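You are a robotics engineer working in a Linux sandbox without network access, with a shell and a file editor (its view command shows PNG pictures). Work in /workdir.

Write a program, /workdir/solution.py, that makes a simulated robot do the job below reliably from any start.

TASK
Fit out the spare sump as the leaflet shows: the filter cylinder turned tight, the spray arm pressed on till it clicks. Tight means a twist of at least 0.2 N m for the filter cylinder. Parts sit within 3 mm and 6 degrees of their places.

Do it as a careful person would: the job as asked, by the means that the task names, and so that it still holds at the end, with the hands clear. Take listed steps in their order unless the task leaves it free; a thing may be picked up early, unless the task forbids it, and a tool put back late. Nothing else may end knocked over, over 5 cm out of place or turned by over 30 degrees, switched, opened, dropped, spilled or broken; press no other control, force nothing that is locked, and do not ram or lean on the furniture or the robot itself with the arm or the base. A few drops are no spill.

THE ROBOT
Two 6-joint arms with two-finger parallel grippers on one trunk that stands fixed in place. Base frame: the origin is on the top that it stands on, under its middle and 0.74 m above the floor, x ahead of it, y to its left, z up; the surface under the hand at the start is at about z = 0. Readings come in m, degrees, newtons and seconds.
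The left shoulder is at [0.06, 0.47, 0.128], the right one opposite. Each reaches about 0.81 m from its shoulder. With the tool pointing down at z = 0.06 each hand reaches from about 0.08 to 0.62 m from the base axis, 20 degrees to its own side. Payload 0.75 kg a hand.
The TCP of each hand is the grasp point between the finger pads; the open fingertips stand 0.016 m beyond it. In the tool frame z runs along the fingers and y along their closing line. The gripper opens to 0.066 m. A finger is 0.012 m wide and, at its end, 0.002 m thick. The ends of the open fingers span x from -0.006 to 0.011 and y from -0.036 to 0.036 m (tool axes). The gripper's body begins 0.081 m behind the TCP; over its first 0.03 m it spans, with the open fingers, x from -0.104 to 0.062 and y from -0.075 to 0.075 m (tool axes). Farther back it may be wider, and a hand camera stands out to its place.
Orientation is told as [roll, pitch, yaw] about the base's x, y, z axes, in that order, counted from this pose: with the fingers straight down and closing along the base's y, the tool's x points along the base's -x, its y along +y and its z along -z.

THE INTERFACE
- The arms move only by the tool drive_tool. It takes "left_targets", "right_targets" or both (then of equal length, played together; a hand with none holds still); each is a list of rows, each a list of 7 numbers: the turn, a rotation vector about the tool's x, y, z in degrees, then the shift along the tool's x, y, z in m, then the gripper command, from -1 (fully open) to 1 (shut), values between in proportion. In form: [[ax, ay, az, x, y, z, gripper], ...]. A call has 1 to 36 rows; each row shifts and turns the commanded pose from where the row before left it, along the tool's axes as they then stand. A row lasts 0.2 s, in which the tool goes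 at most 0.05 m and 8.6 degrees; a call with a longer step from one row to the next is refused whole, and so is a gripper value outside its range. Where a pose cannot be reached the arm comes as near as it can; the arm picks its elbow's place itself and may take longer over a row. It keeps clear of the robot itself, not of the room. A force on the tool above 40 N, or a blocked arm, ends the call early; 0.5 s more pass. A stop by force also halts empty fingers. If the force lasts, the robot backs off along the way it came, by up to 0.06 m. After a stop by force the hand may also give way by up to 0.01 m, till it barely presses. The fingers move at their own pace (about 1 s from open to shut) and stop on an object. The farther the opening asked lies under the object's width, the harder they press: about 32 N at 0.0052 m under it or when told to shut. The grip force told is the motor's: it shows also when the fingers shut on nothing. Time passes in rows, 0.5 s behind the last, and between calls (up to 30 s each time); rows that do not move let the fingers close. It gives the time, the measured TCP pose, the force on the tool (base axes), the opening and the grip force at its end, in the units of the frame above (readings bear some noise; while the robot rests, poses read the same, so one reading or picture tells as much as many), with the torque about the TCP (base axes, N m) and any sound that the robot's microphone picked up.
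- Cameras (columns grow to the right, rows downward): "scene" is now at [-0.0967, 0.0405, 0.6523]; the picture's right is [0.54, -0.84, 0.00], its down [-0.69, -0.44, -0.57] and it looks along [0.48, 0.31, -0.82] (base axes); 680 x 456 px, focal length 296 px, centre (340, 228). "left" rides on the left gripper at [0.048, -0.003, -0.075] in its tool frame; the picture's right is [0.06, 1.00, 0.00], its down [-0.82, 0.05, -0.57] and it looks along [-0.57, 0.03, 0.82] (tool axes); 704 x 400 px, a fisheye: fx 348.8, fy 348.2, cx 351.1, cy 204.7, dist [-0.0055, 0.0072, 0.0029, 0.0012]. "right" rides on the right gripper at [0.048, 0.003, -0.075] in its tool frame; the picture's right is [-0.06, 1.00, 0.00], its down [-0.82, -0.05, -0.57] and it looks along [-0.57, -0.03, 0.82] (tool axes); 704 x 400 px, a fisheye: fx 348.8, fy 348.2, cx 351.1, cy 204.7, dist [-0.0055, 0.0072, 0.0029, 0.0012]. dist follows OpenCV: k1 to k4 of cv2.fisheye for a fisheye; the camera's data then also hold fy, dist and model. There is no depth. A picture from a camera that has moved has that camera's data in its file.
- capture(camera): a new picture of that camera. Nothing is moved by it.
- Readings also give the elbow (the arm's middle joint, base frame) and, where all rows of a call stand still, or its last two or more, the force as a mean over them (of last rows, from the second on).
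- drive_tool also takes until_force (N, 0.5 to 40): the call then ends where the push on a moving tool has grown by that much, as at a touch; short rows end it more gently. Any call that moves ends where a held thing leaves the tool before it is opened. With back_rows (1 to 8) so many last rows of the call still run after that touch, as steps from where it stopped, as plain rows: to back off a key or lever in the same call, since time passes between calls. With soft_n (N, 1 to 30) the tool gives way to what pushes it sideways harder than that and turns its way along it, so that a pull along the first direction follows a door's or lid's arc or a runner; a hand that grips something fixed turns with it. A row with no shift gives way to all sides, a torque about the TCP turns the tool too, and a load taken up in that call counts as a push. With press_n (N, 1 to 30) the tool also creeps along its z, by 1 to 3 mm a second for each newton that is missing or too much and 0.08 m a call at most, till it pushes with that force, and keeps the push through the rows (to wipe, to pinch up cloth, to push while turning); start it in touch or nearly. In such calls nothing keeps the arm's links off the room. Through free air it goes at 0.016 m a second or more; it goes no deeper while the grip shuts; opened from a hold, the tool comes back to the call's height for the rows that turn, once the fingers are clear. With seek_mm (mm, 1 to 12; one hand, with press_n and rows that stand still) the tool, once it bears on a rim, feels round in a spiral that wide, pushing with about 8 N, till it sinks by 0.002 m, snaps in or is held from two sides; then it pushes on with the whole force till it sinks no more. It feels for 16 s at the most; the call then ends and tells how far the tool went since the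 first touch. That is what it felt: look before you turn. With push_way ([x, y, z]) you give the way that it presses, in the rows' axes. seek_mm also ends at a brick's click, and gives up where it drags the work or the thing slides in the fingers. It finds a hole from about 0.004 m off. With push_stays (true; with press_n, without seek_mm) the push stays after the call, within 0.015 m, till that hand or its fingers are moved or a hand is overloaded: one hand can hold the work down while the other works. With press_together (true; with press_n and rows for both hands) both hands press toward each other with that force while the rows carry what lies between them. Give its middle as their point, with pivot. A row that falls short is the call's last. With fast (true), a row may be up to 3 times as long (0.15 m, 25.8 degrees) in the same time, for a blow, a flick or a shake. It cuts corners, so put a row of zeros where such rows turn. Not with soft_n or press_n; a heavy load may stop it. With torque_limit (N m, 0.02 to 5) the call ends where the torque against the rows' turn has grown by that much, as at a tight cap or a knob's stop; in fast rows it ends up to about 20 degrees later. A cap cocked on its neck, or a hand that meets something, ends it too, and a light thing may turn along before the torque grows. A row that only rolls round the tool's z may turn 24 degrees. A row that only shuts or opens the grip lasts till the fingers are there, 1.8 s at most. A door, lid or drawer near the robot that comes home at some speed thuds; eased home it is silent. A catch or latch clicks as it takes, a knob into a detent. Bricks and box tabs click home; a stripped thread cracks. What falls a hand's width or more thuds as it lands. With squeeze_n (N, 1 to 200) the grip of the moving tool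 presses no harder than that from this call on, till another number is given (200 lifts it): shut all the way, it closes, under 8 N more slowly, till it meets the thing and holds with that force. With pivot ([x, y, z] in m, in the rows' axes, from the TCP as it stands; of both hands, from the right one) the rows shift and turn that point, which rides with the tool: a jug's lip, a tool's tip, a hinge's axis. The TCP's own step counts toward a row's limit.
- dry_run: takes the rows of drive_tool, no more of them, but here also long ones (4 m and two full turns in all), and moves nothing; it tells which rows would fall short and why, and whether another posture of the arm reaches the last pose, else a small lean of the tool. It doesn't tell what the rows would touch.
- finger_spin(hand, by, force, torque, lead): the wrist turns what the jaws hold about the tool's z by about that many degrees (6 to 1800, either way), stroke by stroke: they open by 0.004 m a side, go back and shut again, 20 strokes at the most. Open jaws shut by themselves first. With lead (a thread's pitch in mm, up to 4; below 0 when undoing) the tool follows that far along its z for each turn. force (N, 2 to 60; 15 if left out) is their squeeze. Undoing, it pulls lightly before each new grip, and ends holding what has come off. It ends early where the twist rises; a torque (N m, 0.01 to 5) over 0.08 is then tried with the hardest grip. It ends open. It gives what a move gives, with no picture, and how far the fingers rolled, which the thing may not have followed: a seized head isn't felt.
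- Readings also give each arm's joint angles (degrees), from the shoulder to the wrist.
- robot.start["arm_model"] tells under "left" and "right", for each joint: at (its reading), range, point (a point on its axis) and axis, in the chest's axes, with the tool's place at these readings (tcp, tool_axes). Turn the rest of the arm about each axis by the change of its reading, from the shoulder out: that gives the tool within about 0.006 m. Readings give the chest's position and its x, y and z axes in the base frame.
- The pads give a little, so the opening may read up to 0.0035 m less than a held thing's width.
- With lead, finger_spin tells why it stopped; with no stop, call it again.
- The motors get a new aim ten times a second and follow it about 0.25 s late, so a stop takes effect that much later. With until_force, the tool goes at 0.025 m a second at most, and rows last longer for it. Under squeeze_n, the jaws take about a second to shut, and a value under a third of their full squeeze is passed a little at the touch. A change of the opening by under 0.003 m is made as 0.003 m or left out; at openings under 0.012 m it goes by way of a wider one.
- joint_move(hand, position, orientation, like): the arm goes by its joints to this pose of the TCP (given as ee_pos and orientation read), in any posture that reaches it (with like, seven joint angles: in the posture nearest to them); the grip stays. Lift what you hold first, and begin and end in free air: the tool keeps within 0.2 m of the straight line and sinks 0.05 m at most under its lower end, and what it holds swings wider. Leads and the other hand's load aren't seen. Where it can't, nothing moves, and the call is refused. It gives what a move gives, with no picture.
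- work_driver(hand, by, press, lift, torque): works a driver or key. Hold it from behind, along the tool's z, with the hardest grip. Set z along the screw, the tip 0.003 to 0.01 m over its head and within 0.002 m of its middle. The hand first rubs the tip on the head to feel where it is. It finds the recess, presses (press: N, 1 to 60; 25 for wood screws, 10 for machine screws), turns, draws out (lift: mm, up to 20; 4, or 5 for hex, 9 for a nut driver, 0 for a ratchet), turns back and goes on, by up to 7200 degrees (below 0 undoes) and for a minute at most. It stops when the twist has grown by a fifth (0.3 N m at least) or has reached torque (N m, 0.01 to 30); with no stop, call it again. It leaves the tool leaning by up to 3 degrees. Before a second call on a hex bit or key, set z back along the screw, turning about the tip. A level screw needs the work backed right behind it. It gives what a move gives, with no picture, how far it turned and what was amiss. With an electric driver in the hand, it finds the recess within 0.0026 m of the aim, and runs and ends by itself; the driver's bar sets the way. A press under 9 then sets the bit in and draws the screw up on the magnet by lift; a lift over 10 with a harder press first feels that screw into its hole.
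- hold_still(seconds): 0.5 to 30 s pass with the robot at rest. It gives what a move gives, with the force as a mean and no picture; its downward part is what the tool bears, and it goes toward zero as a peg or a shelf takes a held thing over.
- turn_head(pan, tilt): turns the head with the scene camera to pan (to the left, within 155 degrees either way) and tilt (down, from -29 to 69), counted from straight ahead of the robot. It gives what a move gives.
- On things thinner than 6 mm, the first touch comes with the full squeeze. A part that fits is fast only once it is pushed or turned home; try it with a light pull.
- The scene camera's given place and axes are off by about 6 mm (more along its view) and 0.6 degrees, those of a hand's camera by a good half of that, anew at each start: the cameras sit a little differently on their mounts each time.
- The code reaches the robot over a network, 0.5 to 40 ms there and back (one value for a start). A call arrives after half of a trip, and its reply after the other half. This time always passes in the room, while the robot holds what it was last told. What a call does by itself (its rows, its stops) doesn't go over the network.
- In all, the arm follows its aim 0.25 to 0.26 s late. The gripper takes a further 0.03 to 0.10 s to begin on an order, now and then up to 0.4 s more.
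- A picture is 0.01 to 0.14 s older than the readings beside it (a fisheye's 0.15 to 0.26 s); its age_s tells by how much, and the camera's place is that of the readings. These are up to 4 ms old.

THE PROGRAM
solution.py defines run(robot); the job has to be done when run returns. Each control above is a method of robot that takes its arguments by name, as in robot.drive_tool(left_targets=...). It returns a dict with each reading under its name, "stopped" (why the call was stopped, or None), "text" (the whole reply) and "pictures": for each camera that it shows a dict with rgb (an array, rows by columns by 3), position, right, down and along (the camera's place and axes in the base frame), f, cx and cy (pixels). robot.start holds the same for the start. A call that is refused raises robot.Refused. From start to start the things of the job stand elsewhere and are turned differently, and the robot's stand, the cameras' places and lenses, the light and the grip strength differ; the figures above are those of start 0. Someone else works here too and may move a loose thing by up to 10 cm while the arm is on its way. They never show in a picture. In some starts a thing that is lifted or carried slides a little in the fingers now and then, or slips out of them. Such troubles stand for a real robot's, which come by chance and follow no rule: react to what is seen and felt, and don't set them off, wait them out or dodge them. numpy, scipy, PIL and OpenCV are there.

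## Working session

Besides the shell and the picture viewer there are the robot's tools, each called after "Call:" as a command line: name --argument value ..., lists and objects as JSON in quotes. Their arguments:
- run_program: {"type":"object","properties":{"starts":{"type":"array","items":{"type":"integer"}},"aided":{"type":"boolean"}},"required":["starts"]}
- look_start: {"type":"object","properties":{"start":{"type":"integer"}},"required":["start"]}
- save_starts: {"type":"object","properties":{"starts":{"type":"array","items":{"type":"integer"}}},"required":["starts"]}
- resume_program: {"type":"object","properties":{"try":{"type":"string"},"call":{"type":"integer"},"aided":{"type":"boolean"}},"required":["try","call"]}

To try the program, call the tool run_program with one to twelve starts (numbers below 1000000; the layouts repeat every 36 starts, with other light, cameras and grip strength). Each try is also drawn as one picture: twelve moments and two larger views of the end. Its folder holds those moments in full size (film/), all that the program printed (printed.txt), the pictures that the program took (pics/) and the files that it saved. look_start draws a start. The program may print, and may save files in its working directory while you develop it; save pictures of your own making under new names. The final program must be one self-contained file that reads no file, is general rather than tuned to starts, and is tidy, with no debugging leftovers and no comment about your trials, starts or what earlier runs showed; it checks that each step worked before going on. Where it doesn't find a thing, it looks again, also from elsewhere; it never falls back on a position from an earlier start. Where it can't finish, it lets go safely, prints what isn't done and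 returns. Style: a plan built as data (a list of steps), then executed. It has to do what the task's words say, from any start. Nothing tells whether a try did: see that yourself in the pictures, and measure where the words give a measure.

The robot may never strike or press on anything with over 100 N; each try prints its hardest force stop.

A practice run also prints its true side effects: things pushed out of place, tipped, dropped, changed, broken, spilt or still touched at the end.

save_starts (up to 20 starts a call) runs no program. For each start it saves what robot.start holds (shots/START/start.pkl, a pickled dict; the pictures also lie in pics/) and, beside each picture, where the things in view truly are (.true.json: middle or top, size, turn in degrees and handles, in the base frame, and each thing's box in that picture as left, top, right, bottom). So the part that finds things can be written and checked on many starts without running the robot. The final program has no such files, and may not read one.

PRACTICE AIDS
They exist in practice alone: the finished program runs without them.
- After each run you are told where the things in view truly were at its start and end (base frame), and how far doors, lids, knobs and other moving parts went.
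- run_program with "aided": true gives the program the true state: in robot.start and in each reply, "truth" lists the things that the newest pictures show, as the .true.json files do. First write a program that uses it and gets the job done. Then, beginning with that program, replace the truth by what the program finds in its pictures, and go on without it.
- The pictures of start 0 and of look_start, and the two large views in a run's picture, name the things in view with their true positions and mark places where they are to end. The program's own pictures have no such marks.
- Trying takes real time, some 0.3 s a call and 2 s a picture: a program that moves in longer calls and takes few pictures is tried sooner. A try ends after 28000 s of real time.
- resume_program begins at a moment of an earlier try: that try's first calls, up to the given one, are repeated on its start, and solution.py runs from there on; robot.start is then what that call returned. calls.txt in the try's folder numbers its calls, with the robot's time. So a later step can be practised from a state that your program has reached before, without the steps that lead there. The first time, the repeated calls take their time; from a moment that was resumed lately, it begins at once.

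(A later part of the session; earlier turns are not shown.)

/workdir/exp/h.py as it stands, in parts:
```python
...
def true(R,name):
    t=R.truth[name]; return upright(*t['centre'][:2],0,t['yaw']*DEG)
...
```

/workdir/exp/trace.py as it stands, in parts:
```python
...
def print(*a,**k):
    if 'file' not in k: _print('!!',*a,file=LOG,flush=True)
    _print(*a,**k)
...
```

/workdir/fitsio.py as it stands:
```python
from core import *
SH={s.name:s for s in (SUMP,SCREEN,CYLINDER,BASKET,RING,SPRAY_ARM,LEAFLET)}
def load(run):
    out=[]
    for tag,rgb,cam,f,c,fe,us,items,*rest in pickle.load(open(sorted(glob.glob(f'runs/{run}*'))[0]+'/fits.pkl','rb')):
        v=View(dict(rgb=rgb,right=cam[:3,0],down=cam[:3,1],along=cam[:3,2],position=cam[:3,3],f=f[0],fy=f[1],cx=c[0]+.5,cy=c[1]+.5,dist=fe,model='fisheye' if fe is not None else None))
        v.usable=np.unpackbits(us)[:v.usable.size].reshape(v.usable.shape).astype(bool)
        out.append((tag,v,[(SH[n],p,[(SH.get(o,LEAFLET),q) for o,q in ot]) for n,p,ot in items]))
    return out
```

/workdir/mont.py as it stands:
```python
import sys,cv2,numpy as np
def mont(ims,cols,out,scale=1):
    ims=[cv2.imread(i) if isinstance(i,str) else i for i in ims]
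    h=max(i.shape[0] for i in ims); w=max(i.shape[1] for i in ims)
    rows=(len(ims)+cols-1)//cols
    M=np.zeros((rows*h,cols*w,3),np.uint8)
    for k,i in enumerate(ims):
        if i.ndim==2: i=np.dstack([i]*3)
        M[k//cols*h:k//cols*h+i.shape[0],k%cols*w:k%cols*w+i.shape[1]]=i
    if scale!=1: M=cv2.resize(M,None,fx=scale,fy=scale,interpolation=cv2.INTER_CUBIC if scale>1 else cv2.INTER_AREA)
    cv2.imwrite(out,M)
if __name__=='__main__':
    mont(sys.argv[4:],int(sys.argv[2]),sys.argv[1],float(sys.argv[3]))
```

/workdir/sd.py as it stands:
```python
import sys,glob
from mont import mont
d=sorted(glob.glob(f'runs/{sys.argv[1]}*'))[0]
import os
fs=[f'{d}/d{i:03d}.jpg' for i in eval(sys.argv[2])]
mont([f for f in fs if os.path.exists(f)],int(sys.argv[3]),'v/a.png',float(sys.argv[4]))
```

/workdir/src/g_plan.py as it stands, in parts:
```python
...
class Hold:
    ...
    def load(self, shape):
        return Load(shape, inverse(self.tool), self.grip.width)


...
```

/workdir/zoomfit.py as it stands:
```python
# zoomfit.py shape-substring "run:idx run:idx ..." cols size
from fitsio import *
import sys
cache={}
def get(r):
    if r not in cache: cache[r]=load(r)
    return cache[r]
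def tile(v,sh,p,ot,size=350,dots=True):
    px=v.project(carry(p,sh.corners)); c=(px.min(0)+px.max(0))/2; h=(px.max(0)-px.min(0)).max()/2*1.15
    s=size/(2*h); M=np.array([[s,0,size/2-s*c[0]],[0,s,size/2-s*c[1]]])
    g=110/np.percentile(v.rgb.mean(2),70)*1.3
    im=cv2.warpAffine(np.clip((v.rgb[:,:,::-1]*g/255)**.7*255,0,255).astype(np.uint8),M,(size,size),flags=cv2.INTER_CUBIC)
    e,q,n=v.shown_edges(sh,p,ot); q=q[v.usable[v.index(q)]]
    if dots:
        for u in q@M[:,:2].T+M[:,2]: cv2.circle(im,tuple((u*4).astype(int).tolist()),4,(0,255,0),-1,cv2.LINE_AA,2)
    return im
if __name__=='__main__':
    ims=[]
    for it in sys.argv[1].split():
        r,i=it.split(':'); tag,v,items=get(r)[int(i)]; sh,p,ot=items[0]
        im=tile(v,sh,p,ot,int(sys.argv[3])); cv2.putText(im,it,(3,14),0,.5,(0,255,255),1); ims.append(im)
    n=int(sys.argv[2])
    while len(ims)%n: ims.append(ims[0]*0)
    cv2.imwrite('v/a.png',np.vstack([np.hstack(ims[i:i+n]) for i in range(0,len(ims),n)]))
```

```bash
cd /workdir && for d in runs/021_start* runs/022_start*; do echo "$d"; awk '/s tighten/{f=1} /fit strainer/{f=0} f' $d/log.txt | grep -E "open 0.0 |drive (35|25|15) |INSPECT" | grep -v "route" | sed -E 's/z\[[^]]*\]//; s/ +/ /g' | awk '{print "   ",$0}' | cut -c1-130 | grep -v "drive 35 .*13[0-9]\.[0-9]\]" ; done 2>/dev/null | head -120
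```

```text
runs/021_start0
     #137 open 0.0 0.0576 F [ 3.4 -3.1 0.5] [-0.01 0.13 0.09] [315.9 197.6 96.2] yaw-61.7
     #138 drive 35 [317.4 196.8 94.6] yaw-166.2 F [ 6.9 -5.6 -5.4] [-0.05 0.02 0.18]
     #141 open 0.0 0.0568 F [ 1.9 0. -0.8] [-0.21 0.25 -0.1 ] [316.2 197. 95.2] yaw-61.4
     #142 drive 35 [316.9 196.9 94.3] yaw-124.7 F [ 1.8 -1.7 1.3] [ 0.33 0.32 -0.19]
     INSPECT filter cylinder [40. 0.4 23.4] yaw-0.0
runs/021_start11
     #124 open 0.0 0.0576 F [-4.7 -4. 0.4] [ 0.36 -0.16 0.09] [ 316.1 -151.1 92.6] yaw-29.9
     #125 drive 35 [ 317. -151. 90.8] yaw-134.9 F [-1. -1.9 -0.5] [0.5 0.33 0.09]
     #133 open 0.0 0.0566 F [ 0.4 1.8 -0.6] [ 0.01 -0.02 -0.03] [ 315.7 -150.8 91.2] yaw-30.0
     #134 drive 35 [ 316.6 -150.3 90.2] yaw-93.6 F [0.1 0.2 0.9] [-0.06 0.31 -0.1 ]
     INSPECT filter cylinder [39.9 0.2 23.6] yaw0.1
runs/021_start3
     #151 open 0.0 0.0565 F [ 1.6 -1.2 5. ] [ 0. 0.11 -0.09] [328.7 201.4 94.5] yaw-59.5
     #152 drive 35 [330.4 200.4 92.6] yaw-163.7 F [ 5.6 -7.1 0. ] [0.93 0.08 0.09]
     #163 open 0.0 0.0576 F [ 0.7 -1.5 -0.1] [0.13 0.04 0.02] [327.7 202.6 92.4] yaw-59.4
     #164 drive 35 [330.8 202.6 91.4] yaw-121.5 F [ 2.9 -2.7 1.4] [ 0.41 0.7 -0.2 ]
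     INSPECT filter cylinder [39.7 0.6 23. ] yaw0.0
runs/021_start6
     #171 open 0.0 0.056 F [6.3 4.7 0.4] [-0.3 0.31 0.07] [ 335.7 -109. 93. ] yaw-44.8
     #172 drive 35 [ 336.1 -109.2 91.5] yaw-149.4 F [ 5.4 4.3 -1.5] [-0.61 -0.3 0.09]
     #178 open 0.0 0.0578 F [6.8 5.8 0.2] [-0.34 0.36 0.05] [ 335.5 -109.1 91.8] yaw-44.9
     #179 drive 35 [ 335.8 -108.9 90.7] yaw-110.0 F [0.8 0.3 0.2] [-0.07 0.28 -0.12]
     INSPECT filter cylinder [40. 0.2 23.2] yaw-0.0
runs/022_start10
     #130 open 0.0 0.0577 F [-2.7 -1.8 1. ] [-0.03 0.12 -0.01] [ 323.8 -154.3 93.2] yaw-45.9
     #131 drive 35 [ 324.5 -154.7 91.8] yaw-150.3 F [ 0.7 -0.3 -1. ] [-0.46 -0.3 0.1 ]
     #135 open 0.0 0.0561 F [ 6.4 6.9 -0.7] [-0.72 0.61 0.01] [ 323.1 -154.7 91. ] yaw-44.9
     #136 drive 35 [ 323.6 -154.4 90.7] yaw-81.1 F [-0.5 -0.8 0.6] [-0.07 -0.06 -0.07]
     INSPECT filter cylinder [40. 0.1 24.4] yaw-120.2
runs/022_start12
runs/022_start14
     #176 open 0.0 0.0578 F [2.8 4.2 0.4] [ 0.02 -0.01 0.01] [ 322. -109.6 92.8] yaw-46.1
     #177 drive 35 [ 322.5 -109.4 91.6] yaw-150.5 F [3. 6.7 0.7] [-0.48 -0.34 0.11]
     #181 open 0.0 0.0562 F [-0.6 -0.8 2.3] [-0.19 0.14 -0.09] [ 321.2 -108.4 90.7] yaw-45.7
     #182 drive 35 [ 321.4 -108.6 90.5] yaw-48.4 F [0.2 0.8 2.1] [-0.03 0.13 -0.1 ]
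     INSPECT filter cylinder [39.9 0.1 24.9] yaw-135.0
runs/022_start16
     #182 open 0.0 0.0578 F [0.2 1. 5.8] [-0.03 -0.11 0.01] [ 312.7 -101.7 92.2] yaw-45.0
     #183 drive 35 [ 314. -101.5 90.8] yaw-149.7 F [3. 3.9 2.7] [-0.13 -0.1 0.06]
     #193 open 0.0 0.0561 F [ 0.9 0.7 -0.5] [-0.12 0.08 0.06] [ 313. -101.3 92. ] yaw-45.0
     #194 drive 35 [ 313.6 -101.2 90.6] yaw-127.9 F [0. 0.1 0.2] [ 0.04 0.19 -0.17]
     #206 open 0.0 0.0563 F [0.7 5.4 5.1] [-0.41 0.53 0.07] [ 313.3 -102. 90.3] yaw-45.0
     #207 drive 35 [ 313.4 -101.9 90.3] yaw-46.5 F [-0.8 -1.6 -2.2] [-0.02 -0.1 -0.43]
     INSPECT filter cylinder [39.9 -0. 23.5] yaw-120.0
runs/022_start17
     #177 open 0.0 0.0565 F [-0.3 0.1 1.8] [ 0.1 -0.03 -0.11] [ 312.9 -156.5 92.5] yaw-45.3
     #178 drive 35 [ 313.9 -156.6 90.7] yaw-149.5 F [4. 3.1 0.8] [-0.17 -0.02 0.08]
     #188 open 0.0 0.0577 F [-2.7 -0.7 1.1] [-0.13 0.01 0.08] [ 312.7 -156.2 91.5] yaw-45.7
     #189 drive 35 [ 314.1 -155.9 90.6] yaw-104.2 F [-0.1 0.7 0.6] [-0.11 0.2 -0.34]
     INSPECT filter cylinder [39.8 0.2 23.4] yaw44.9
runs/022_start26
     #127 open 0.0 0.0573 F [ 4.6 -3.6 -0.2] [-0.11 0.19 0.02] [320.7 193.2 92.1] yaw-60.6
     #128 drive 35 [322.3 192.3 90.9] yaw-165.1 F [ 6.6 -5.9 -4.7] [-0.19 -0.17 0.11]
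     #134 open 0.0 0.0561 F [ 6. -3.5 -0.2] [ 0.01 -0.12 0.05] [320.8 193. 91. ] yaw-60.9
     #135 drive 35 [321.2 193. 90.9] yaw-83.3 F [ 2.8 -1.3 2. ] [ 0.01 0.67 -0.12]
     INSPECT filter cylinder [40. 0.2 25.2] yaw-149.9
runs/022_start28
     #173 open 0.0 0.0578 F [ 1. 2.4 -1. ] [ 0.02 -0.27 -0.06] [317.8 -98.3 92.7] yaw-44.9
     #174 drive 35 [319.2 -98.3 91.2] yaw-149.2 F [2.8 5.8 0.5] [-0.57 -0.29 0.08]
     #185 open 0.0 0.056 F [-1.2 0.7 -0.4] [ 0.12 -0.12 0.1 ] [317.8 -98.1 90.5] yaw-44.9
     #186 drive 35 [318. -97.9 90.3] yaw-56.8 F [-2.3 -3.1 -0.7] [ 0.47 -0.42 -0.29]
     INSPECT filter cylinder [39.9 0.1 24.4] yaw-75.3
runs/022_start30
     #166 open 0.0 0.0579 F [0.6 1.2 2.9] [-0.28 0.09 0.02] [ 324. -109. 92.9] yaw-45.8
     #167 drive 35 [ 325.2 -109.2 91.3] yaw-150.8 F [0.8 0.3 0.4] [0.44 0.02 0.08]
     #173 open 0.0 0.0561 F [-2.5 -2.8 3.7] [ 0.04 -0.12 0.05] [ 323.8 -109. 92. ] yaw-45.7
     #174 drive 35 [ 324.8 -108.8 90.7] yaw-119.9 F [-0.9 -1.3 0.5] [ 0.12 0.06 -0.26]
     INSPECT filter cylinder [39.7 0.4 22.9] yaw-105.1
runs/022_start32
     #181 open 0.0 0.0567 F [-2.9 -4. -0.2] [0.02 0.09 0.03] [ 328.7 -107. 93.6] yaw-45.9
     #182 drive 35 [ 330.7 -107.5 92.5] yaw-150.5 F [-2.1 -2.7 -0.2] [-0.41 -0.27 0.16]
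     #193 open 0.0 0.0575 F [4.3 7.6 0.2] [-0.46 0.29 0.06] [ 328.3 -107.3 91.7] yaw-45.7
     #194 drive 35 [ 329.1 -107.1 91.5] yaw-84.8 F [-0.6 1. 0.8] [-0.12 0.46 -0.14]
     INSPECT filter cylinder [39.7 0.2 24.3] yaw-75.2
runs/022_start33
     #235 open 0.0 0.0578 F [0.3 1.6 0.6] [-0.02 0.08 0.05] [ 315.2 -100.3 93.6] yaw-44.3
     #236 drive 35 [ 316.3 -100. 96.5] yaw-148.9 F [ 0.5 -0.3 -2. ] [ 0.01 -0.07 0.06]
     #240 open 0.0 0.0561 F [-1.3 -1.2 10.6] [ 0.17 -0.4 -0.17] [ 315.7 -101. 91. ] yaw-44.1
     #241 drive 35 [ 315.6 -100.9 91.1] yaw-47.6 F [-1.6 -1.9 -2.9] [ 0.18 -0.32 -0.14]
     INSPECT filter cylinder [39.8 -0.1 26.2] yaw15.0
     INSPECT filter cylinder [40.1 0. 26.5] yaw15.0
     INSPECT filter cylinder [40.2 0.7 25.4] yaw15.0
runs/022_start35
     #174 open 0.0 0.0579 F [-0.6 -2. 0.7] [ 0.03 0.08 -0.05] [313.7 -94.5 92.6] yaw-44.3
     #175 drive 35 [314.1 -94.2 90.9] yaw-149.0 F [-0.5 -0.5 -0.6] [-0.23 -0.18 0.07]
     #181 open 0.0 0.056 F [-5.7 -6.6 -0.1] [ 0.59 -0.66 -0.05] [313.3 -93.7 91. ] yaw-44.0
     #182 drive 35 [314. -93.3 89.9] yaw-109.2 F [-2.5 -1.3 -0.2] [ 0.03 -0.45 -0.35]
     INSPECT filter cylinder [40. 0.3 23.2] yaw-44.8
runs/022_start8
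     #172 open 0.0 0.0578 F [-1.9 4.5 0.1] [ 0.04 -0.01 0. ] [309.9 -11.4 92.6] yaw-75.4
     #173 drive 25 [310.6 -10.9 91.6] yaw-149.5 F [-1.5 1.2 1.5] [0.25 0.13 0.08]
     #184 open 0.0 0.0569 F [-1.8 4.7 0.8] [-0.11 0.02 0.05] [310.7 -9.8 91. ] yaw-75.4
     #185 drive 25 [310.9 -9.8 91. ] yaw-85.1 F [-0.5 1.9 -1.2] [-0.12 -0.21 -0.16]
     INSPECT filter cylinder [40. 0.4 25. ] yaw164.5
```

```bash
cd /workdir && for s in 8 14 26 30 35 16; do echo "== $s"; awk '/s tighten/{f=1} /fit strainer/{f=0} f' runs/022_start$s/log.txt | awk '/torque grew/{g=1} g' | grep -E "drive|cylinder 0" | grep -v route | sed -E 's/ +/ /g' | cut -c1-130 | head -12 ; done; python3 - <<'E'
import json,glob
f=sorted(glob.glob('/workdir/shots/8/pics/*scene*.true.json'))[0]
d=json.load(open(f)); d=d if isinstance(d,list) else d.get('things',d)
for t in d:
    if 'cyl' in t['name'] or 'sump' in t['name']: print(t)
E
```

```text
== 8
 #185 drive 25 [310.9 -9.8 91. ] z[0.1 0.7] yaw-85.1 F [-0.5 1.9 -1.2] [-0.12 -0.21 -0.16]
 #186 drive 1 [310.9 -9.8 91. ] z[0.1 0.7] yaw-85.1 F [-0.6 1.9 -0.1] [-0.01 -0.24 0.16]
 #187 drive 1 [310.9 -9.9 90.9] z[0.1 0.7] yaw-86.3 F [-0.2 -1.9 1.1] [-0.04 -0.27 0.34]
 #188 drive 1 [310.9 -9.9 90.9] z[0. 0.6] yaw-87.9 F [-1.8 2.2 0. ] [-0.07 -0.32 0.35]
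 #189 drive 1 [310.9 -9.9 90.9] z[0.1 0.6] yaw-89.4 F [ 0.8 -0.5 2.3] [-0.07 -0.24 0.36]
 #190 drive 1 [311. -9.9 90.9] z[0.1 0.6] yaw-90.7 F [-3.4 5.9 -3.7] [-0.27 -0.44 0.32]
 #191 drive 1 [311. -9.9 90.9] z[0. 0.7] yaw-92.4 F [-2.9 6.1 -2.9] [-0.29 -0.26 0.37]
 #192 drive 1 [311. -10. 91.] z[-0. 0.6] yaw-93.8 F [-1.3 2.2 0.8] [-0.09 -0.29 0.4 ]
 #193 drive 1 [311. -10. 91.] z[-0. 0.7] yaw-95.4 F [-4.9 5.9 -4.4] [-0.36 -0.62 0.21]
 #194 drive 1 [311.1 -9.9 90.8] z[0. 0.7] yaw-96.7 F [ 0.1 -0.4 2. ] [-0.13 -0.33 0.46]
 #195 drive 1 [311.1 -9.9 90.8] z[0. 0.7] yaw-98.4 F [-1.3 1.2 -1.7] [-0.22 -0.34 0.4 ]
 #196 drive 1 [311.1 -10. 90.8] z[0. 0.7] yaw-99.8 F [-1.7 1.3 -1.2] [-0.25 -0.28 0.44]
== 14
 #182 drive 35 [ 321.4 -108.6 90.5] z[ 0.2 -0.1] yaw-48.4 F [0.2 0.8 2.1] [-0.03 0.13 -0.1 ]
 #183 drive 1 [ 321.4 -108.7 90.6] z[ 0.2 -0.2] yaw-48.6 F [-0.3 0.2 1.3] [0.01 0.22 0.08]
 #184 drive 1 [ 321.4 -108.7 90.6] z[ 0.2 -0.2] yaw-50.0 F [-1.6 -1.7 -2.2] [-0.04 0.08 0.1 ]
 #185 drive 1 [ 321.4 -108.7 90.4] z[ 0.2 -0.2] yaw-51.3 F [ 0.5 -1. -2.2] [-0.04 0.21 0.29]
 #186 drive 1 [ 321.4 -108.7 90.4] z[ 0.2 -0.1] yaw-52.1 F [ 2.7 0.3 -0.6] [-0.31 0.49 0.56]
 #187 drive 1 [ 321.4 -108.7 90.4] z[ 0.2 -0.1] yaw-52.1 F [3.8 4.1 4.3] [-0.71 0.75 0.17]
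 #188 drive 3 [ 321.7 -108.2 90.7] z[0.3 0.1] yaw-52.1 F [0.9 1.4 0. ] [ 0.05 -0.07 0.01]
 #189 drive 8 [ 320.3 -110. 145.7] z[-0.1 -0.5] yaw-52.1 F [-0.5 0.6 -2.2] [ 0.03 -0.01 -0.01]
 d32 #191 cylinder 0.95 n169 [ 0.2 0.1 0.9 0.2 0.1 -0. ] T([0.32, -0.105, 0.059], 115.0, 0)
== 26
 #135 drive 35 [321.2 193. 90.9] z[ 0.1 -0.1] yaw-83.3 F [ 2.8 -1.3 2. ] [ 0.01 0.67 -0.12]
 #136 drive 1 [321.3 193. 90.8] z[ 0. -0.2] yaw-84.1 F [ 1.3 -1. -0.2] [ 0.15 -0.08 0.1 ]
 #137 drive 1 [321.3 193. 90.8] z[ 0. -0.2] yaw-84.6 F [-0.6 0.3 0.4] [-0.1 0.11 0.44]
 #138 drive 1 [321.3 193. 90.9] z[ 0. -0.1] yaw-86.3 F [-0.9 0.8 -0.5] [-0.11 -0.03 0.4 ]
 #139 drive 1 [321.3 193. 90.8] z[ 0.1 -0.1] yaw-87.0 F [-1. -0.6 0. ] [-0.07 0.16 0.64]
 #140 drive 1 [321.3 193. 90.8] z[-0. -0.2] yaw-87.1 F [1.1 0.1 0.1] [-0.16 0.36 0.13]
 #141 drive 3 [322. 193.8 91.2] z[0.2 0.1] yaw-87.2 F [-0.7 0.8 -0.1] [-0.06 -0.03 0.03]
 #142 drive 8 [319.4 194.3 147.6] z[-0.3 0.2] yaw-87.7 F [-0.3 -1.3 -3. ] [-0.01 -0.06 0.04]
 d27 #144 cylinder 0.95 n170 [0.2 0. 1.2 0.2 0.1 0. ] T([0.32, 0.195, 0.059], -69.0, 0)
== 30
 #174 drive 35 [ 324.8 -108.8 90.7] z[-0.2 -0.2] yaw-119.9 F [-0.9 -1.3 0.5] [ 0.12 0.06 -0.26]
 #175 drive 1 [ 324.8 -108.8 90.7] z[-0.2 -0.2] yaw-119.9 F [-0.1 0.1 1. ] [0.14 0.13 0.18]
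 #176 drive 1 [ 324.8 -108.9 90.6] z[-0.2 -0.2] yaw-120.9 F [-0.1 -1.9 -0.2] [0.21 0.01 0.4 ]
 #177 drive 1 [ 324.9 -108.7 90.6] z[-0.1 -0.2] yaw-121.2 F [ 1.9 -0.9 0. ] [0.13 0.2 0.97]
 #178 drive 1 [ 324.9 -108.7 90.6] z[-0.1 -0.2] yaw-121.2 F [-0.2 -1.4 0.6] [0.2 0.17 0.56]
 #179 drive 3 [ 324.5 -109.2 90.7] z[-0.3 -0.3] yaw-121.4 F [-2.1 -1.4 -0.2] [-0.01 -0.07 0.03]
 #180 drive 8 [ 323.2 -110.3 146.2] z[-0.6 -0.6] yaw-122.0 F [-0.7 -0.7 -2.9] [-0.02 -0.05 0.03]
 d34 #182 cylinder 0.90 n160 [ 0.4 0.3 -1.1 0.1 -0.3 0. ] T([0.32, -0.105, 0.058], 104.0, 0)
== 35
 #182 drive 35 [314. -93.3 89.9] z[ 0. -0.2] yaw-109.2 F [-2.5 -1.3 -0.2] [ 0.03 -0.45 -0.35]
 #183 drive 1 [314. -93.2 89.9] z[ 0. -0.2] yaw-109.3 F [-1.2 -1.1 1.1] [0.22 0.11 0.24]
 #184 drive 1 [314. -93.2 89.9] z[ 0. -0.2] yaw-110.5 F [ 0.5 -0.8 2.8] [-0.01 0.28 0.37]
 #185 drive 1 [314. -93.3 89.7] z[ 0.1 -0.2] yaw-112.2 F [ 1.3 -0.1 3. ] [0.01 0.32 0.36]
 #186 drive 1 [314. -93.3 89.7] z[ 0.1 -0.2] yaw-113.0 F [ 0. -1.8 0.7] [0.02 0.08 0.43]
 #187 drive 1 [314. -93.3 89.7] z[ 0.1 -0.2] yaw-115.1 F [1.6 0.1 0.2] [-0.01 0.23 0.43]
 #188 drive 1 [314. -93.3 89.7] z[ 0.1 -0.2] yaw-116.1 F [ 1.6 -0.1 0.7] [-0.07 0.13 0.42]
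 #189 drive 1 [314.1 -93.3 89.6] z[ 0.1 -0.2] yaw-117.7 F [0.9 0.2 2.3] [-0.08 0.35 0.44]
 #190 drive 1 [314.1 -93.3 89.6] z[ 0.1 -0.2] yaw-119.1 F [ 1. -0.6 -0.4] [-0.01 0.09 0.43]
 #191 drive 1 [314.1 -93.3 89.6] z[ 0. -0.2] yaw-119.5 F [ 1.1 0.5 -0.4] [0.04 0.15 0.99]
 #192 drive 1 [314.1 -93.3 89.6] z[ 0. -0.2] yaw-119.5 F [ 0.3 -0.9 -0.8] [-0.01 0.03 0.52]
 #193 drive 3 [314.2 -93.4 89.7] z[ 0.1 -0.2] yaw-120.4 F [1.7 1.4 0.3] [ 0.05 -0.01 0.03]
== 16
 #194 drive 35 [ 313.6 -101.2 90.6] z[ 0.5 -0.1] yaw-127.9 F [0. 0.1 0.2] [ 0.04 0.19 -0.17]
 #195 drive 1 [ 313.6 -101.2 90.6] z[ 0.5 -0.1] yaw-128.0 F [-0.2 -0.8 0. ] [0.15 0.25 0.2 ]
 #196 drive 1 [ 313.6 -101.2 90.6] z[0.5 0. ] yaw-128.7 F [ 1.5 -0.6 -0.5] [0.01 0.1 0.46]
 #197 drive 1 [ 313.6 -101.2 90.6] z[ 0.5 -0. ] yaw-130.0 F [ 1.3 -0.1 -0.2] [0.01 0.06 0.43]
 #198 drive 1 [ 313.6 -101.2 90.5] z[0.5 0. ] yaw-131.5 F [2.8 0.1 0.3] [-0.06 0.07 0.5 ]
 #198 drive 0 [ 313.6 -101.2 90.5] z[0.5 0. ] yaw-131.5 F [2.8 0.1 0.3] [-0.06 0.07 0.5 ]
 #199 drive 3 [ 313.9 -101.2 90.6] z[0.5 0.1] yaw-132.7 F [1.9 2.7 1.6] [-0.03 0.09 0.03]
 #200 drive 16 [311.3 -99.9 90.5] z[0.3 0.1] yaw-45.0 F [-0.4 1. 0.7] [-0.01 -0.01 -0.04]
 #201 drive 1 [ 311.4 -100. 90.4] z[-0. 0.3] yaw-44.6 F [-2.9 -2.1 4.1] [-0.11 0.11 -0.09]
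 #202 drive 1 [ 311.4 -100.1 90.3] z[-0.1 0.3] yaw-44.6 F [-3.3 0. 5.8] [-0.18 0.19 -0.18]
 #203 drive 1 [ 311.3 -100.2 90.3] z[-0.2 0.3] yaw-44.6 F [-3.3 1.2 6.6] [-0.08 0.22 -0.22]
 #204 drive 1 [ 311.9 -101. 90.2] z[-0.1 -0.2] yaw-44.4 F [-5.7 -1.6 7.8] [ 0.24 -0.14 0.02]
{'name': 'filter cylinder', 'centre': [0.368, -0.175, 0.034], 'size': [0.059, 0.059, 0.067], 'yaw': -168.0, 'tilt': 0, 'foot_top_z': [0.0, 0.067], 'box': [433, 149, 465, 182]}
```

View /workdir/runs/022_start33/film.png

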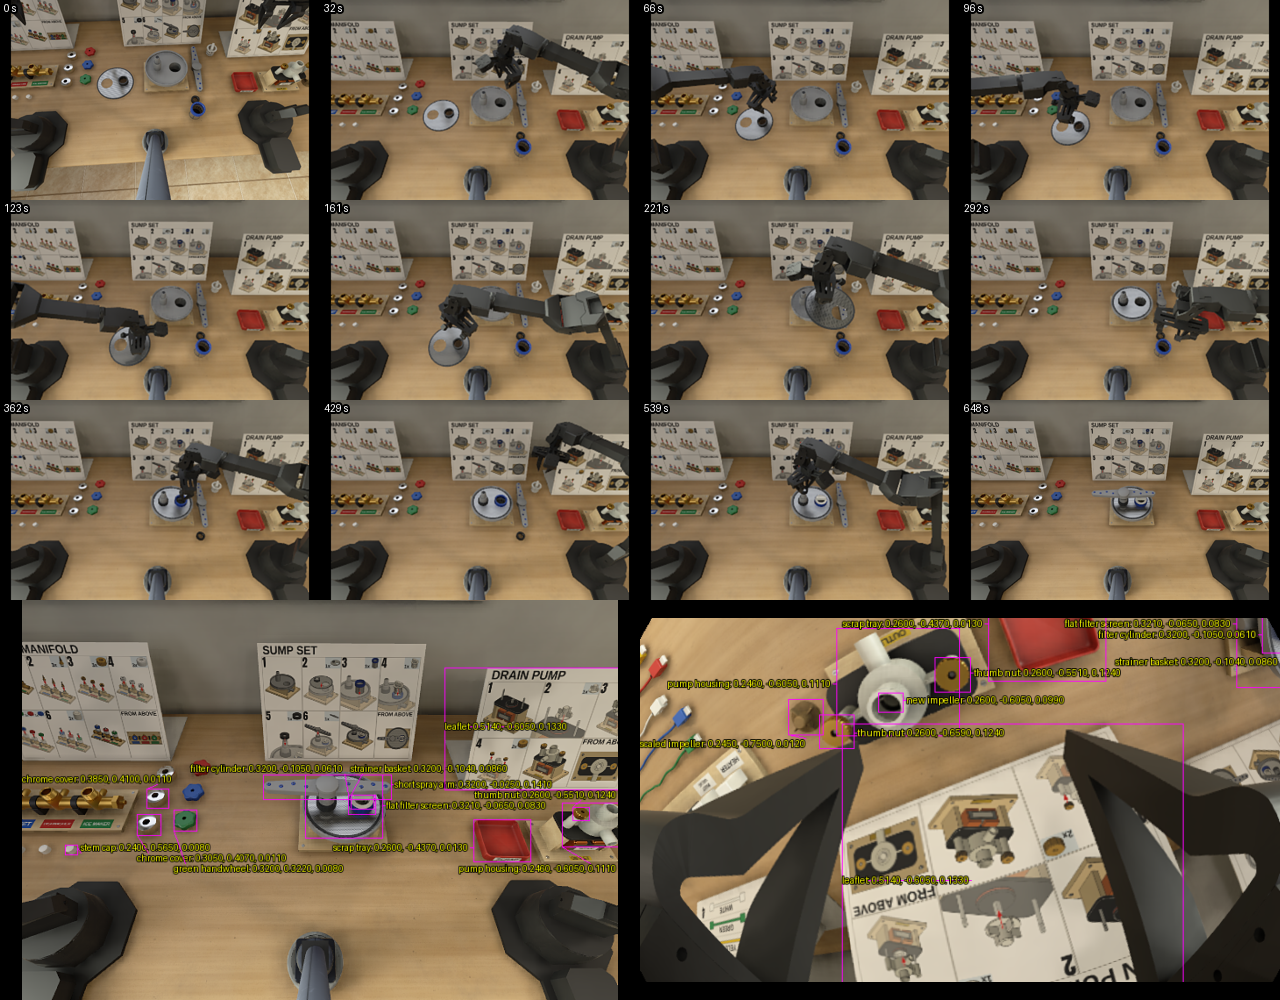

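```bash
cd /workdir && cat > exp/turn2.py <<'E'
import sys
def run(robot):
    side=min(('left','right'),key=lambda s:robot.start[s+'_ee_pos'][2])
    def drive(rows,**k):
        r=robot.drive_tool(**{side+'_targets':rows},**k)
        ex=[l for l in r['text'].split('\n') if 'heard' in l]
        return r,f"{r[side+'_orientation'][2]:.1f}/z{r[side+'_ee_pos'][2]*1e3:.1f}/T{r[side+'_torque'][2]:.2f}/F{r[side+'_ft_force'][2]:.0f}/g{r[side+'_finger_gap']*1e3:.1f}{ex or ''}"
    def truth(tag):
        robot.hold_still(seconds=.5)
        r=robot.capture(camera=side)
        print(tag,[(t['centre'],t['yaw'],t['tilt'],t['foot_top_z']) for t in r['truth'] if 'cyl' in t['name']])
    truth('begin')
    drive([[0,0,0,0,0,-0.002,-1]]+[[0,0,0,0,0,0,-1]]*2)
    print(drive([[0,0,0,0,0,0,1]]*3)[1])
    out=[]
    for i in range(25):
        r,t=drive([[0,0,2,0,0,0.00003,1]]); out.append(t)
        if r[side+'_torque'][2]>1.3: break
    print(' '.join(out)); truth('pushed')
    out=[]
    for i in range(9):
        r,t=drive([[0,0,-5,0,0,-0.00007,1]]*2); out.append(t)
    print(' '.join(out)); truth('back')
    out=[]
    for i in range(30):
        r,t=drive([[0,0,4,0,0,0.00006,1]]); out.append(t)
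        if r[side+'_torque'][2]>1.3: break
    print(' '.join(out)); truth('again')
E
cp exp/turn2.py solution.py; grep -n "open 0.066" runs/022_start14/log.txt runs/022_start8/log.txt runs/022_start26/log.txt| cut -c1-130;  awk '/s tighten/{f=1} /fit strainer/{f=0} f' runs/022_start8/log.txt | awk '/torque grew/{g=1} g' | grep -E "drive|cylinder 0" | grep -v route | sed -E 's/ +/ /g' | cut -c1-130 | tail -8
```

```text
runs/022_start14/log.txt:112:   #156 open 0.066 0.0661 F [ 0.1 -0.1 -0.6] [ 0.08 -0.04  0.02] [ 322.2 -113.4   92.5] z[-0.1  0.1] 
runs/022_start14/log.txt:144:   #178 open 0.066 0.0661 F [ 0.5  0.3 -1.2] [ 0.03 -0.05  0.04] [ 320.3 -110.3   91.7] z[-0.2  0.2] 
runs/022_start14/log.txt:158:   #188 open 0.066 0.0661 F [0.9 1.4 0. ] [ 0.05 -0.07  0.01] [ 321.7 -108.2   90.7] z[0.3 0.1] yaw-5
runs/022_start8/log.txt:87:   #101 open 0.066 0.0659 F [1.7 3.9 0.7] [-0.05 -0.05 -0.01] [136.5  16.9  68.9] z[-0.3  0.4] yaw45.0
runs/022_start8/log.txt:119:   #149 open 0.066 0.0659 F [-1.5  2.8 -1.1] [0.04 0.02 0.04] [311.4 -10.1  94.2] z[ 1.5 -6.5] yaw-75.
runs/022_start8/log.txt:155:   #174 open 0.066 0.0659 F [ 1.  -1.1  0.3] [0.04 0.04 0.06] [311.6 -11.6  91.5] z[ 0.  -0.1] yaw-149
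runs/022_start8/log.txt:189:   #204 open 0.066 0.0659 F [ 0.  -0.9  0.6] [-0.01 -0.01 -0.05] [310.7 -10.2  91.1] z[-0.1  0.7] yaw-
runs/022_start26/log.txt:84:   #110 open 0.066 0.066 F [ 1.5 -2.7  0.9] [0.07 0.02 0.04] [320.7 187.4  91.3] z[ 5.8 18.7] yaw74.6
runs/022_start26/log.txt:113:   #129 open 0.066 0.066 F [ 1.9 -3.2 -0.6] [-0.07 -0.04  0.05] [318.2 193.   91.5] z[0.1 0.3] yaw-16
runs/022_start26/log.txt:129:   #141 open 0.066 0.066 F [-0.7  0.8 -0.1] [-0.06 -0.03  0.03] [322.  193.8  91.2] z[0.2 0.1] yaw-87
 #199 drive 1 [311.1 -10. 90.8] z[0.1 0.7] yaw-104.0 F [-0.7 0.4 -0.5] [-0.1 0.13 0.37]
 #200 drive 1 [311.2 -10. 90.8] z[0. 0.6] yaw-105.4 F [-4.3 5.9 -4.6] [-0.26 -0.4 0.45]
 #201 drive 1 [311.2 -10. 90.8] z[0.1 0.7] yaw-107.3 F [-4.5 6.7 -5.2] [-0.58 -0.77 0.3 ]
 #202 drive 1 [311.2 -10. 90.8] z[0.1 0.7] yaw-108.6 F [ 1.3 -4.3 3.5] [-0.21 -0.43 0.55]
 #203 drive 1 [311.2 -10. 90.8] z[0.1 0.7] yaw-108.7 F [ 0.4 -0.8 -1. ] [-0.35 -0.6 0.06]
 #204 drive 3 [310.7 -10.2 91.1] z[-0.1 0.7] yaw-108.6 F [ 0. -0.9 0.6] [-0.01 -0.01 -0.05]
 #205 drive 8 [310.3 -10. 149. ] z[-0.1 0.9] yaw-108.6 F [-3.9 7.3 -2.8] [ 0. -0.03 0. ]
 d34 #207 cylinder 0.97 n168 [ 0.4 -0. 1. 0.1 -0.1 -0. ] T([0.32, -0.005, 0.059], 153.0, 0)
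```

Call:
resume_program --try "022_start33" --call 247 --aided true

```text
start 33: the program ran to its end; ended at 461 s after 74 calls; force stops 0; side effects: sump screen is still touched; sump cylinder is still touched; picture: runs/023_start33/film.png
truly, at the start (base frame, m): flat filter screen middle [0.297, 0.179, 0.011], turned 92.0 degrees; bearing ring middle [0.183, -0.191, 0.006], turned 92.0 degrees; strainer basket middle [0.454, -0.313, 0.028], turned 157.0 degrees; short spray arm middle [0.36, -0.223, 0.013], turned -1.0 degrees; filter cylinder middle [0.117, -0.179, 0.034], turned -93.0 degrees; thumb nut middle [0.26, -0.551, 0.124], turned -90.0 degrees; chrome cover middle [0.385, 0.41, 0.011], turned 90.0 degrees; pump housing middle [0.246, -0.605, 0.111], turned -90.0 degrees; chrome cover middle [0.465, 0.407, 0.011], turned 90.0 degrees; scrap tray middle [0.26, -0.437, 0.013], turned -92.0 degrees; chrome cover middle [0.305, 0.407, 0.011], turned 90.0 degrees; thumb nut middle [0.26, -0.659, 0.124], turned -90.0 degrees; blue handwheel middle [0.406, 0.322, 0.008], turned -90.0 degrees; green handwheel middle [0.32, 0.322, 0.008], turned -56.0 degrees; red handwheel middle [0.492, 0.322, 0.008], turned -73.0 degrees; stem cap middle [0.24, 0.565, 0.008], turned 90.0 degrees
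truly, at the end (base frame, m): flat filter screen middle [0.32, -0.064, 0.083], turned -90.0 degrees; bearing ring middle [0.183, -0.191, 0.006], turned 92.0 degrees; strainer basket middle [0.454, -0.313, 0.028], turned 157.0 degrees; short spray arm middle [0.36, -0.223, 0.013], turned -1.0 degrees; filter cylinder middle [0.32, -0.105, 0.059], turned 4.0 degrees; stem cap middle [0.24, 0.565, 0.008], turned 90.0 degrees; leaflet middle [0.619, -0.065, 0.133], turned -90.0 degrees; chrome cover middle [0.305, 0.407, 0.011], turned 90.0 degrees; chrome cover middle [0.385, 0.41, 0.011], turned 90.0 degrees; scrap tray middle [0.26, -0.437, 0.013], turned -92.0 degrees; green handwheel middle [0.32, 0.322, 0.008], turned -56.0 degrees; chrome cover middle [0.465, 0.407, 0.011], turned 90.0 degrees; blue handwheel middle [0.406, 0.322, 0.008], turned -90.0 degrees; leaflet middle [0.619, 0.625, 0.133], turned -90.0 degrees; red handwheel middle [0.492, 0.322, 0.008], turned -73.0 degrees
begin [([0.32, -0.105, 0.061], 81.0, 0, [0.027, 0.094])]
129.9/z89.9/T0.03/F-0/g56.1
128.2/z89.8/T0.09/F1/g56.1 126.0/z89.8/T0.05/F0/g56.1 124.2/z89.8/T0.03/F0/g56.1 122.0/z89.7/T0.07/F1/g56.1 120.2/z89.7/T0.09/F0/g56.1 118.0/z89.7/T0.10/F0/g56.1 116.4/z89.6/T0.12/F0/g56.1 114.1/z89.6/T0.09/F0/g56.1 112.2/z89.6/T0.21/F0/g56.1 110.7/z89.6/T0.29/F-0/g56.1 109.0/z89.6/T0.67/F-1/g56.1 107.3/z89.6/T0.50/F-1/g56.1 105.4/z89.6/T0.72/F0/g56.1 103.3/z89.6/T0.76/F1/g56.1 101.4/z89.6/T0.71/F-0/g56.1 99.3/z89.6/T0.63/F-0/g56.1 97.3/z89.6/T0.79/F-1/g56.1 95.2/z89.6/T0.47/F0/g56.1 93.4/z89.6/T0.80/F-0/g56.1 91.5/z89.6/T0.76/F0/g56.1 89.6/z89.6/T0.85/F1/g56.1 87.5/z89.6/T0.63/F0/g56.1 85.7/z89.6/T0.77/F0/g56.1 83.5/z89.6/T0.82/F0/g56.1 81.6/z89.6/T0.73/F-1/g56.1
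pushed [([0.32, -0.105, 0.06], 34.0, 0, [0.026, 0.093])]
89.1/z89.7/T-0.10/F-0/g56.1 99.1/z89.8/T-0.09/F0/g56.1 109.4/z90.0/T-0.10/F-0/g56.1 119.3/z90.2/T-0.09/F0/g56.1 129.4/z90.3/T-0.04/F-2/g56.1 139.2/z90.6/T-0.05/F-1/g56.1 149.4/z90.7/T-0.07/F-2/g56.1 159.4/z90.8/T-0.02/F-2/g56.1 169.6/z91.0/T-0.01/F-2/g56.1
back [([0.32, -0.105, 0.061], 122.0, 0, [0.027, 0.095])]
166.1/z91.1/T0.02/F-0/g56.1 162.1/z91.1/T0.03/F1/g56.1 158.2/z91.1/T0.05/F-0/g56.1 153.9/z91.3/T0.05/F0/g56.1 149.8/z90.4/T0.10/F0/g56.1 146.2/z90.3/T0.06/F-1/g56.1 142.0/z90.2/T0.09/F0/g56.1 138.0/z90.2/T0.08/F-0/g56.1 134.1/z90.1/T0.10/F1/g56.1 130.4/z90.1/T0.08/F0/g56.1 126.2/z90.0/T0.07/F0/g56.1 122.0/z89.9/T0.05/F0/g56.1 118.0/z89.9/T0.09/F0/g56.1 114.3/z90.0/T0.13/F0/g56.1 110.2/z89.9/T0.11/F0/g56.1 106.2/z89.8/T0.09/F-0/g56.1 102.1/z89.8/T0.08/F-1/g56.1 98.2/z89.7/T0.04/F-1/g56.1 94.5/z89.7/T0.24/F0/g56.1 91.2/z89.7/T0.80/F0/g56.1 87.7/z89.7/T0.75/F-0/g56.1 83.3/z89.7/T0.79/F1/g56.1 79.3/z89.7/T0.87/F-0/g56.1 75.3/z89.7/T0.83/F0/g56.1 71.3/z89.7/T0.81/F-0/g56.1 67.7/z89.7/T0.87/F0/g56.1 63.3/z89.8/T0.85/F1/g56.1 59.2/z89.7/T0.71/F1/g56.1 55.4/z89.7/T0.82/F-0/g56.1 51.3/z89.7/T0.82/F-1/g56.1
again [([0.32, -0.105, 0.059], 4.0, 0, [0.025, 0.093])]
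```

Call:
resume_program --try "022_start14" --call 188 --aided true

```text
start 14: the program ran to its end; ended at 365 s after 66 calls; force stops 0; side effects: sump screen is still touched; sump cylinder is still touched; picture: runs/024_start14/film.png
truly, at the start (base frame, m): flat filter screen middle [0.287, 0.153, 0.011], turned -22.0 degrees; bearing ring middle [0.622, -0.327, 0.006], turned 128.0 degrees; strainer basket middle [0.327, -0.318, 0.028], turned -48.0 degrees; short spray arm middle [0.197, -0.22, 0.013], turned 172.0 degrees; filter cylinder middle [0.423, -0.202, 0.034], turned 96.0 degrees; chrome cover middle [0.305, 0.407, 0.011], turned 90.0 degrees; chrome cover middle [0.385, 0.41, 0.011], turned 90.0 degrees; stem cap middle [0.24, 0.565, 0.008], turned 90.0 degrees; thumb nut middle [0.26, -0.551, 0.124], turned -90.0 degrees; green handwheel middle [0.32, 0.322, 0.008], turned -56.0 degrees; chrome cover middle [0.465, 0.407, 0.011], turned 90.0 degrees; blue handwheel middle [0.406, 0.322, 0.008], turned -90.0 degrees; scrap tray middle [0.26, -0.437, 0.013], turned -92.0 degrees; pump housing middle [0.246, -0.605, 0.111], turned -90.0 degrees; red handwheel middle [0.492, 0.322, 0.008], turned -73.0 degrees; thumb nut middle [0.26, -0.659, 0.124], turned -90.0 degrees
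truly, at the end (base frame, m): flat filter screen middle [0.32, -0.064, 0.083], turned -91.0 degrees; strainer basket middle [0.327, -0.318, 0.028], turned -48.0 degrees; short spray arm middle [0.197, -0.22, 0.013], turned 172.0 degrees; filter cylinder middle [0.32, -0.105, 0.058], turned 53.0 degrees; stem cap middle [0.24, 0.565, 0.008], turned 90.0 degrees; leaflet middle [0.619, -0.065, 0.133], turned -90.0 degrees; chrome cover middle [0.305, 0.407, 0.011], turned 90.0 degrees; chrome cover middle [0.385, 0.41, 0.011], turned 90.0 degrees; scrap tray middle [0.26, -0.437, 0.013], turned -92.0 degrees; green handwheel middle [0.32, 0.322, 0.008], turned -56.0 degrees; chrome cover middle [0.465, 0.407, 0.011], turned 90.0 degrees; blue handwheel middle [0.406, 0.322, 0.008], turned -90.0 degrees; leaflet middle [0.618, 0.625, 0.133], turned -90.0 degrees; red handwheel middle [0.492, 0.322, 0.008], turned -73.0 degrees
begin [([0.32, -0.105, 0.059], 115.0, 0, [0.025, 0.093])]
122.2/z94.0/T0.04/F0/g56.2
120.9/z94.0/T0.14/F-1/g56.2 119.1/z94.0/T0.08/F-0/g56.2 116.9/z93.9/T0.10/F-1/g56.2 114.9/z93.9/T0.11/F0/g56.2 112.7/z93.9/T0.10/F-0/g56.2 110.8/z93.8/T0.09/F-1/g56.2 108.8/z93.8/T0.11/F-0/g56.2 107.0/z94.0/T0.10/F0/g56.2 104.8/z93.9/T0.14/F0/g56.2 103.2/z93.9/T0.22/F1/g56.2 101.7/z93.9/T0.49/F-0/g56.2 100.0/z93.9/T0.71/F0/g56.2 98.1/z93.9/T0.74/F-1/g56.2 96.1/z93.9/T0.76/F-0/g56.2 94.2/z93.9/T0.82/F-1/g56.2 93.1/z93.9/T1.26/F0/g56.2 91.2/z93.9/T1.31/F1/g56.2
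pushed [([0.32, -0.105, 0.059], 84.0, 0, [0.025, 0.092])]
97.8/z94.0/T-0.08/F0/g56.2 108.0/z94.2/T-0.11/F0/g56.2 117.7/z94.3/T-0.14/F-0/g56.2 127.8/z94.4/T-0.10/F1/g56.2 137.9/z94.6/T-0.11/F-0/g56.2 147.8/z94.7/T-0.11/F0/g56.2 157.8/z94.8/T-0.11/F-0/g56.2 167.9/z95.0/T-0.12/F0/g56.2 177.7/z95.1/T-0.14/F-0/g56.2
back [([0.32, -0.105, 0.06], 171.0, 0, [0.026, 0.094])]
175.0/z94.9/T0.08/F-0/g56.2 170.8/z94.9/T0.10/F0/g56.2 166.8/z94.8/T0.06/F3/g56.2 163.0/z94.7/T0.13/F1/g56.2 158.8/z94.7/T0.11/F0/g56.2 154.7/z94.6/T0.13/F1/g56.2 150.8/z94.5/T0.08/F-0/g56.2 146.8/z94.5/T0.10/F0/g56.2 142.8/z94.6/T0.16/F1/g56.2 138.9/z94.6/T0.14/F1/g56.2 134.7/z94.5/T0.10/F0/g56.2 130.9/z94.4/T0.12/F0/g56.2 127.0/z94.4/T0.15/F0/g56.2 122.8/z94.3/T0.14/F0/g56.2 118.7/z94.3/T0.11/F0/g56.2 114.7/z94.2/T0.11/F-0/g56.2 110.6/z94.2/T0.14/F1/g56.2 106.5/z94.1/T0.09/F1/g56.2 102.8/z93.8/T0.12/F-1/g56.2 98.3/z93.8/T0.08/F2/g56.2 94.6/z93.7/T0.24/F-1/g56.2 92.2/z93.7/T0.80/F0/g56.2 89.2/z93.7/T1.26/F0/g56.2 84.8/z93.7/T1.22/F1/g56.2 80.9/z93.7/T1.11/F0/g56.2 76.3/z93.7/T0.76/F-1/g56.2 72.2/z93.7/T0.84/F0/g56.2 67.8/z93.7/T0.81/F-0/g56.2 64.4/z93.7/T0.88/F0/g56.2 60.5/z93.8/T0.93/F0/g56.2
again [([0.32, -0.105, 0.058], 53.0, 0, [0.024, 0.092])]
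```

```bash
cd /workdir && python3 sd.py 022_start12 "[15,16,17,18,19,21]" 2 0.85
```

```text
(no output)
```

View /workdir/v/a.png

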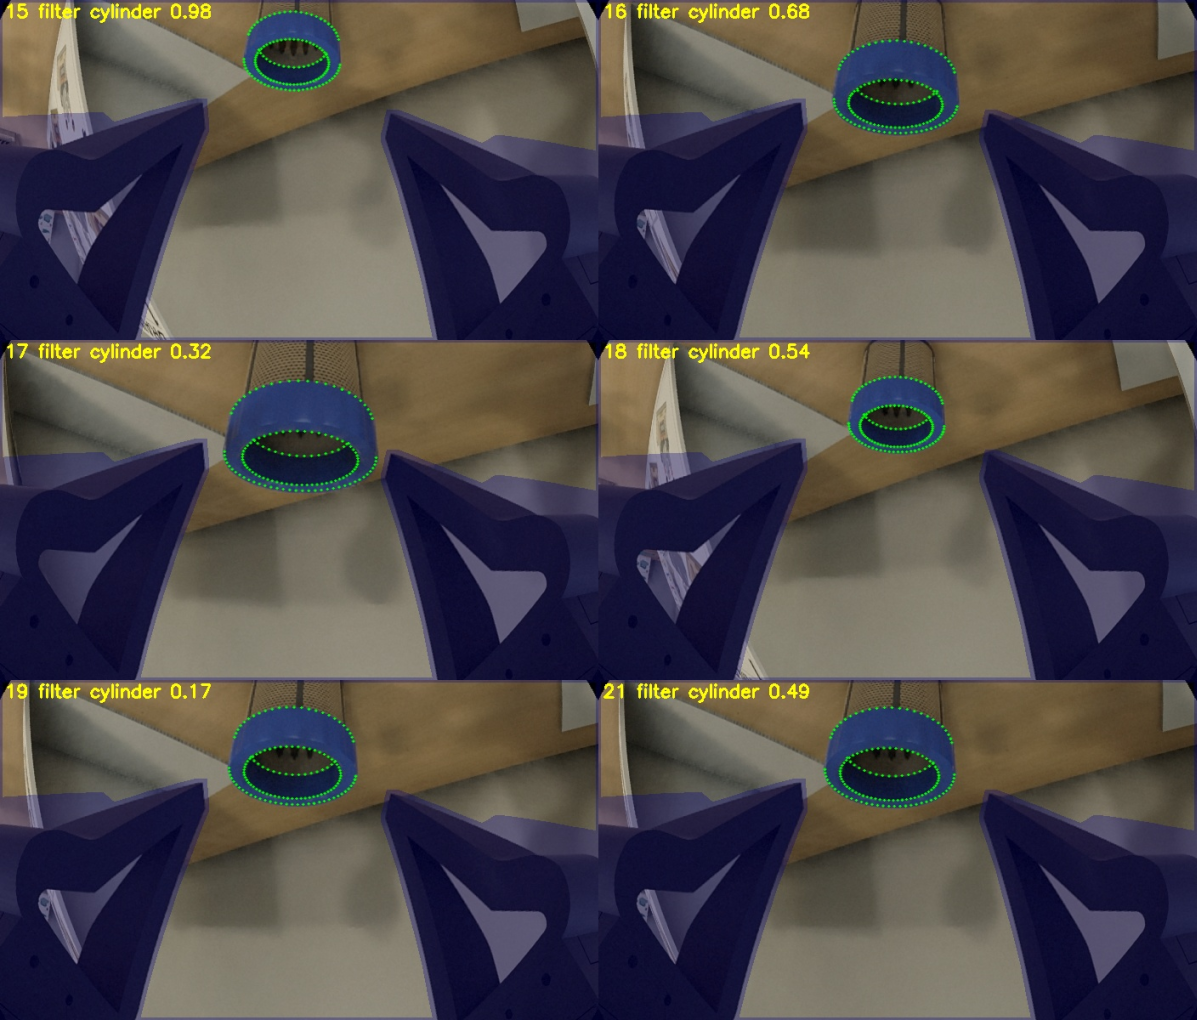

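```bash
cd /workdir && python3 zoomfit.py "022_start12:15 022_start12:17 022_start12:19" 3 450; cat edgestat.py | head -40
```

```text
# per-edge-group statistics over recorded fits
from fitsio import *
import sys,os
def allfits(name,pats):
    out=[]
    for pat in pats:
        for d in sorted(glob.glob(f'runs/{pat}*')):
            if not os.path.exists(d+'/fits.pkl'): continue
            last=None
            for i,(tag,rgb,cam,f,c,fe,us,items,*rest) in enumerate(pickle.load(open(d+'/fits.pkl','rb'))):
                n,p,ot=items[0]
                if n!=name or float(tag.split()[-1])<.4 or (last is not None and np.allclose(last,cam)): continue
                last=cam
                v=View(dict(rgb=rgb,right=cam[:3,0],down=cam[:3,1],along=cam[:3,2],position=cam[:3,3],f=f[0],fy=f[1],cx=c[0]+.5,cy=c[1]+.5,dist=fe,model='fisheye'))
                v.usable=np.unpackbits(us)[:v.usable.size].reshape(v.usable.shape).astype(bool)
                ctx='table' if p[2,3]<.01 or n=='sump' else 'seated' if p[2,3]<PARTS[SH[n]].seat[2,3]+.008 else 'held'
                out.append((f'{d[5:]}:{i}',ctx,v,p,[(SH[o],q) for o,q in ot]))
    return out
def profile(v,shape,p,ot,group,mm=np.arange(-2.5,2.6,.25)):
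    s=Shape('g',[group],shape.solids); e,px,n=v.shown_edges(s,p,ot); ok=v.usable[v.index(px)]
    if ok.sum()<5: return None
    e,px,n=e[ok],px[ok],n[ok]
    sc=((v.project(carry(p,e['at']+1e-3*e['out']))-px)*n).sum(1); sc=np.maximum(sc,.3*np.median(sc))
    at=px[:,None]+(sc[:,None]*mm)[...,None]*n[:,None]
    pr=np.array([map_coordinates(v.sharp[c],[at[...,1]+n[:,None,1]*.5,at[...,0]+n[:,None,0]*.5],order=1)-map_coordinates(v.sharp[c],[at[...,1]-n[:,None,1]*.5,at[...,0]-n[:,None,0]*.5],order=1) for c in range(4)])
    return np.median(pr,1),len(e)
def report(shape,groups,fits):
    mm=np.arange(-2.5,2.6,.25)
    for gname,g in groups.items():
        for ctx in ('table','held','seated'):
            rs=[r for r in (profile(v,shape,p,ot,g) for _,c,v,p,ot in fits if c==ctx) if r]
            if not rs: continue
            P=np.array([r[0] for r in rs]); line=f'{gname:14s}{ctx:7s} v{len(rs):3d} n{np.mean([r[1] for r in rs]):3.0f} '
            for c,cn in enumerate(('L','Bn','R','B')):
                m=np.median(P[:,c],0); k=abs(m*np.exp(-(mm/3)**2)).argmax(); sg=np.sign(m[k])
                w=abs(mm-mm[k])<.8; pk=(sg*P[:,c][:,w]).max(1); at=mm[w][(sg*P[:,c][:,w]).argmax(1)]
                line+=f'| {cn} {sg*np.median(pk):5.1f}(lo{np.percentile(pk,15):4.1f})@{np.mean(at):5.2f}±{np.std(at):.2f} '
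            print(line)
if __name__=='__main__':
    pats=['018','019','02']
```

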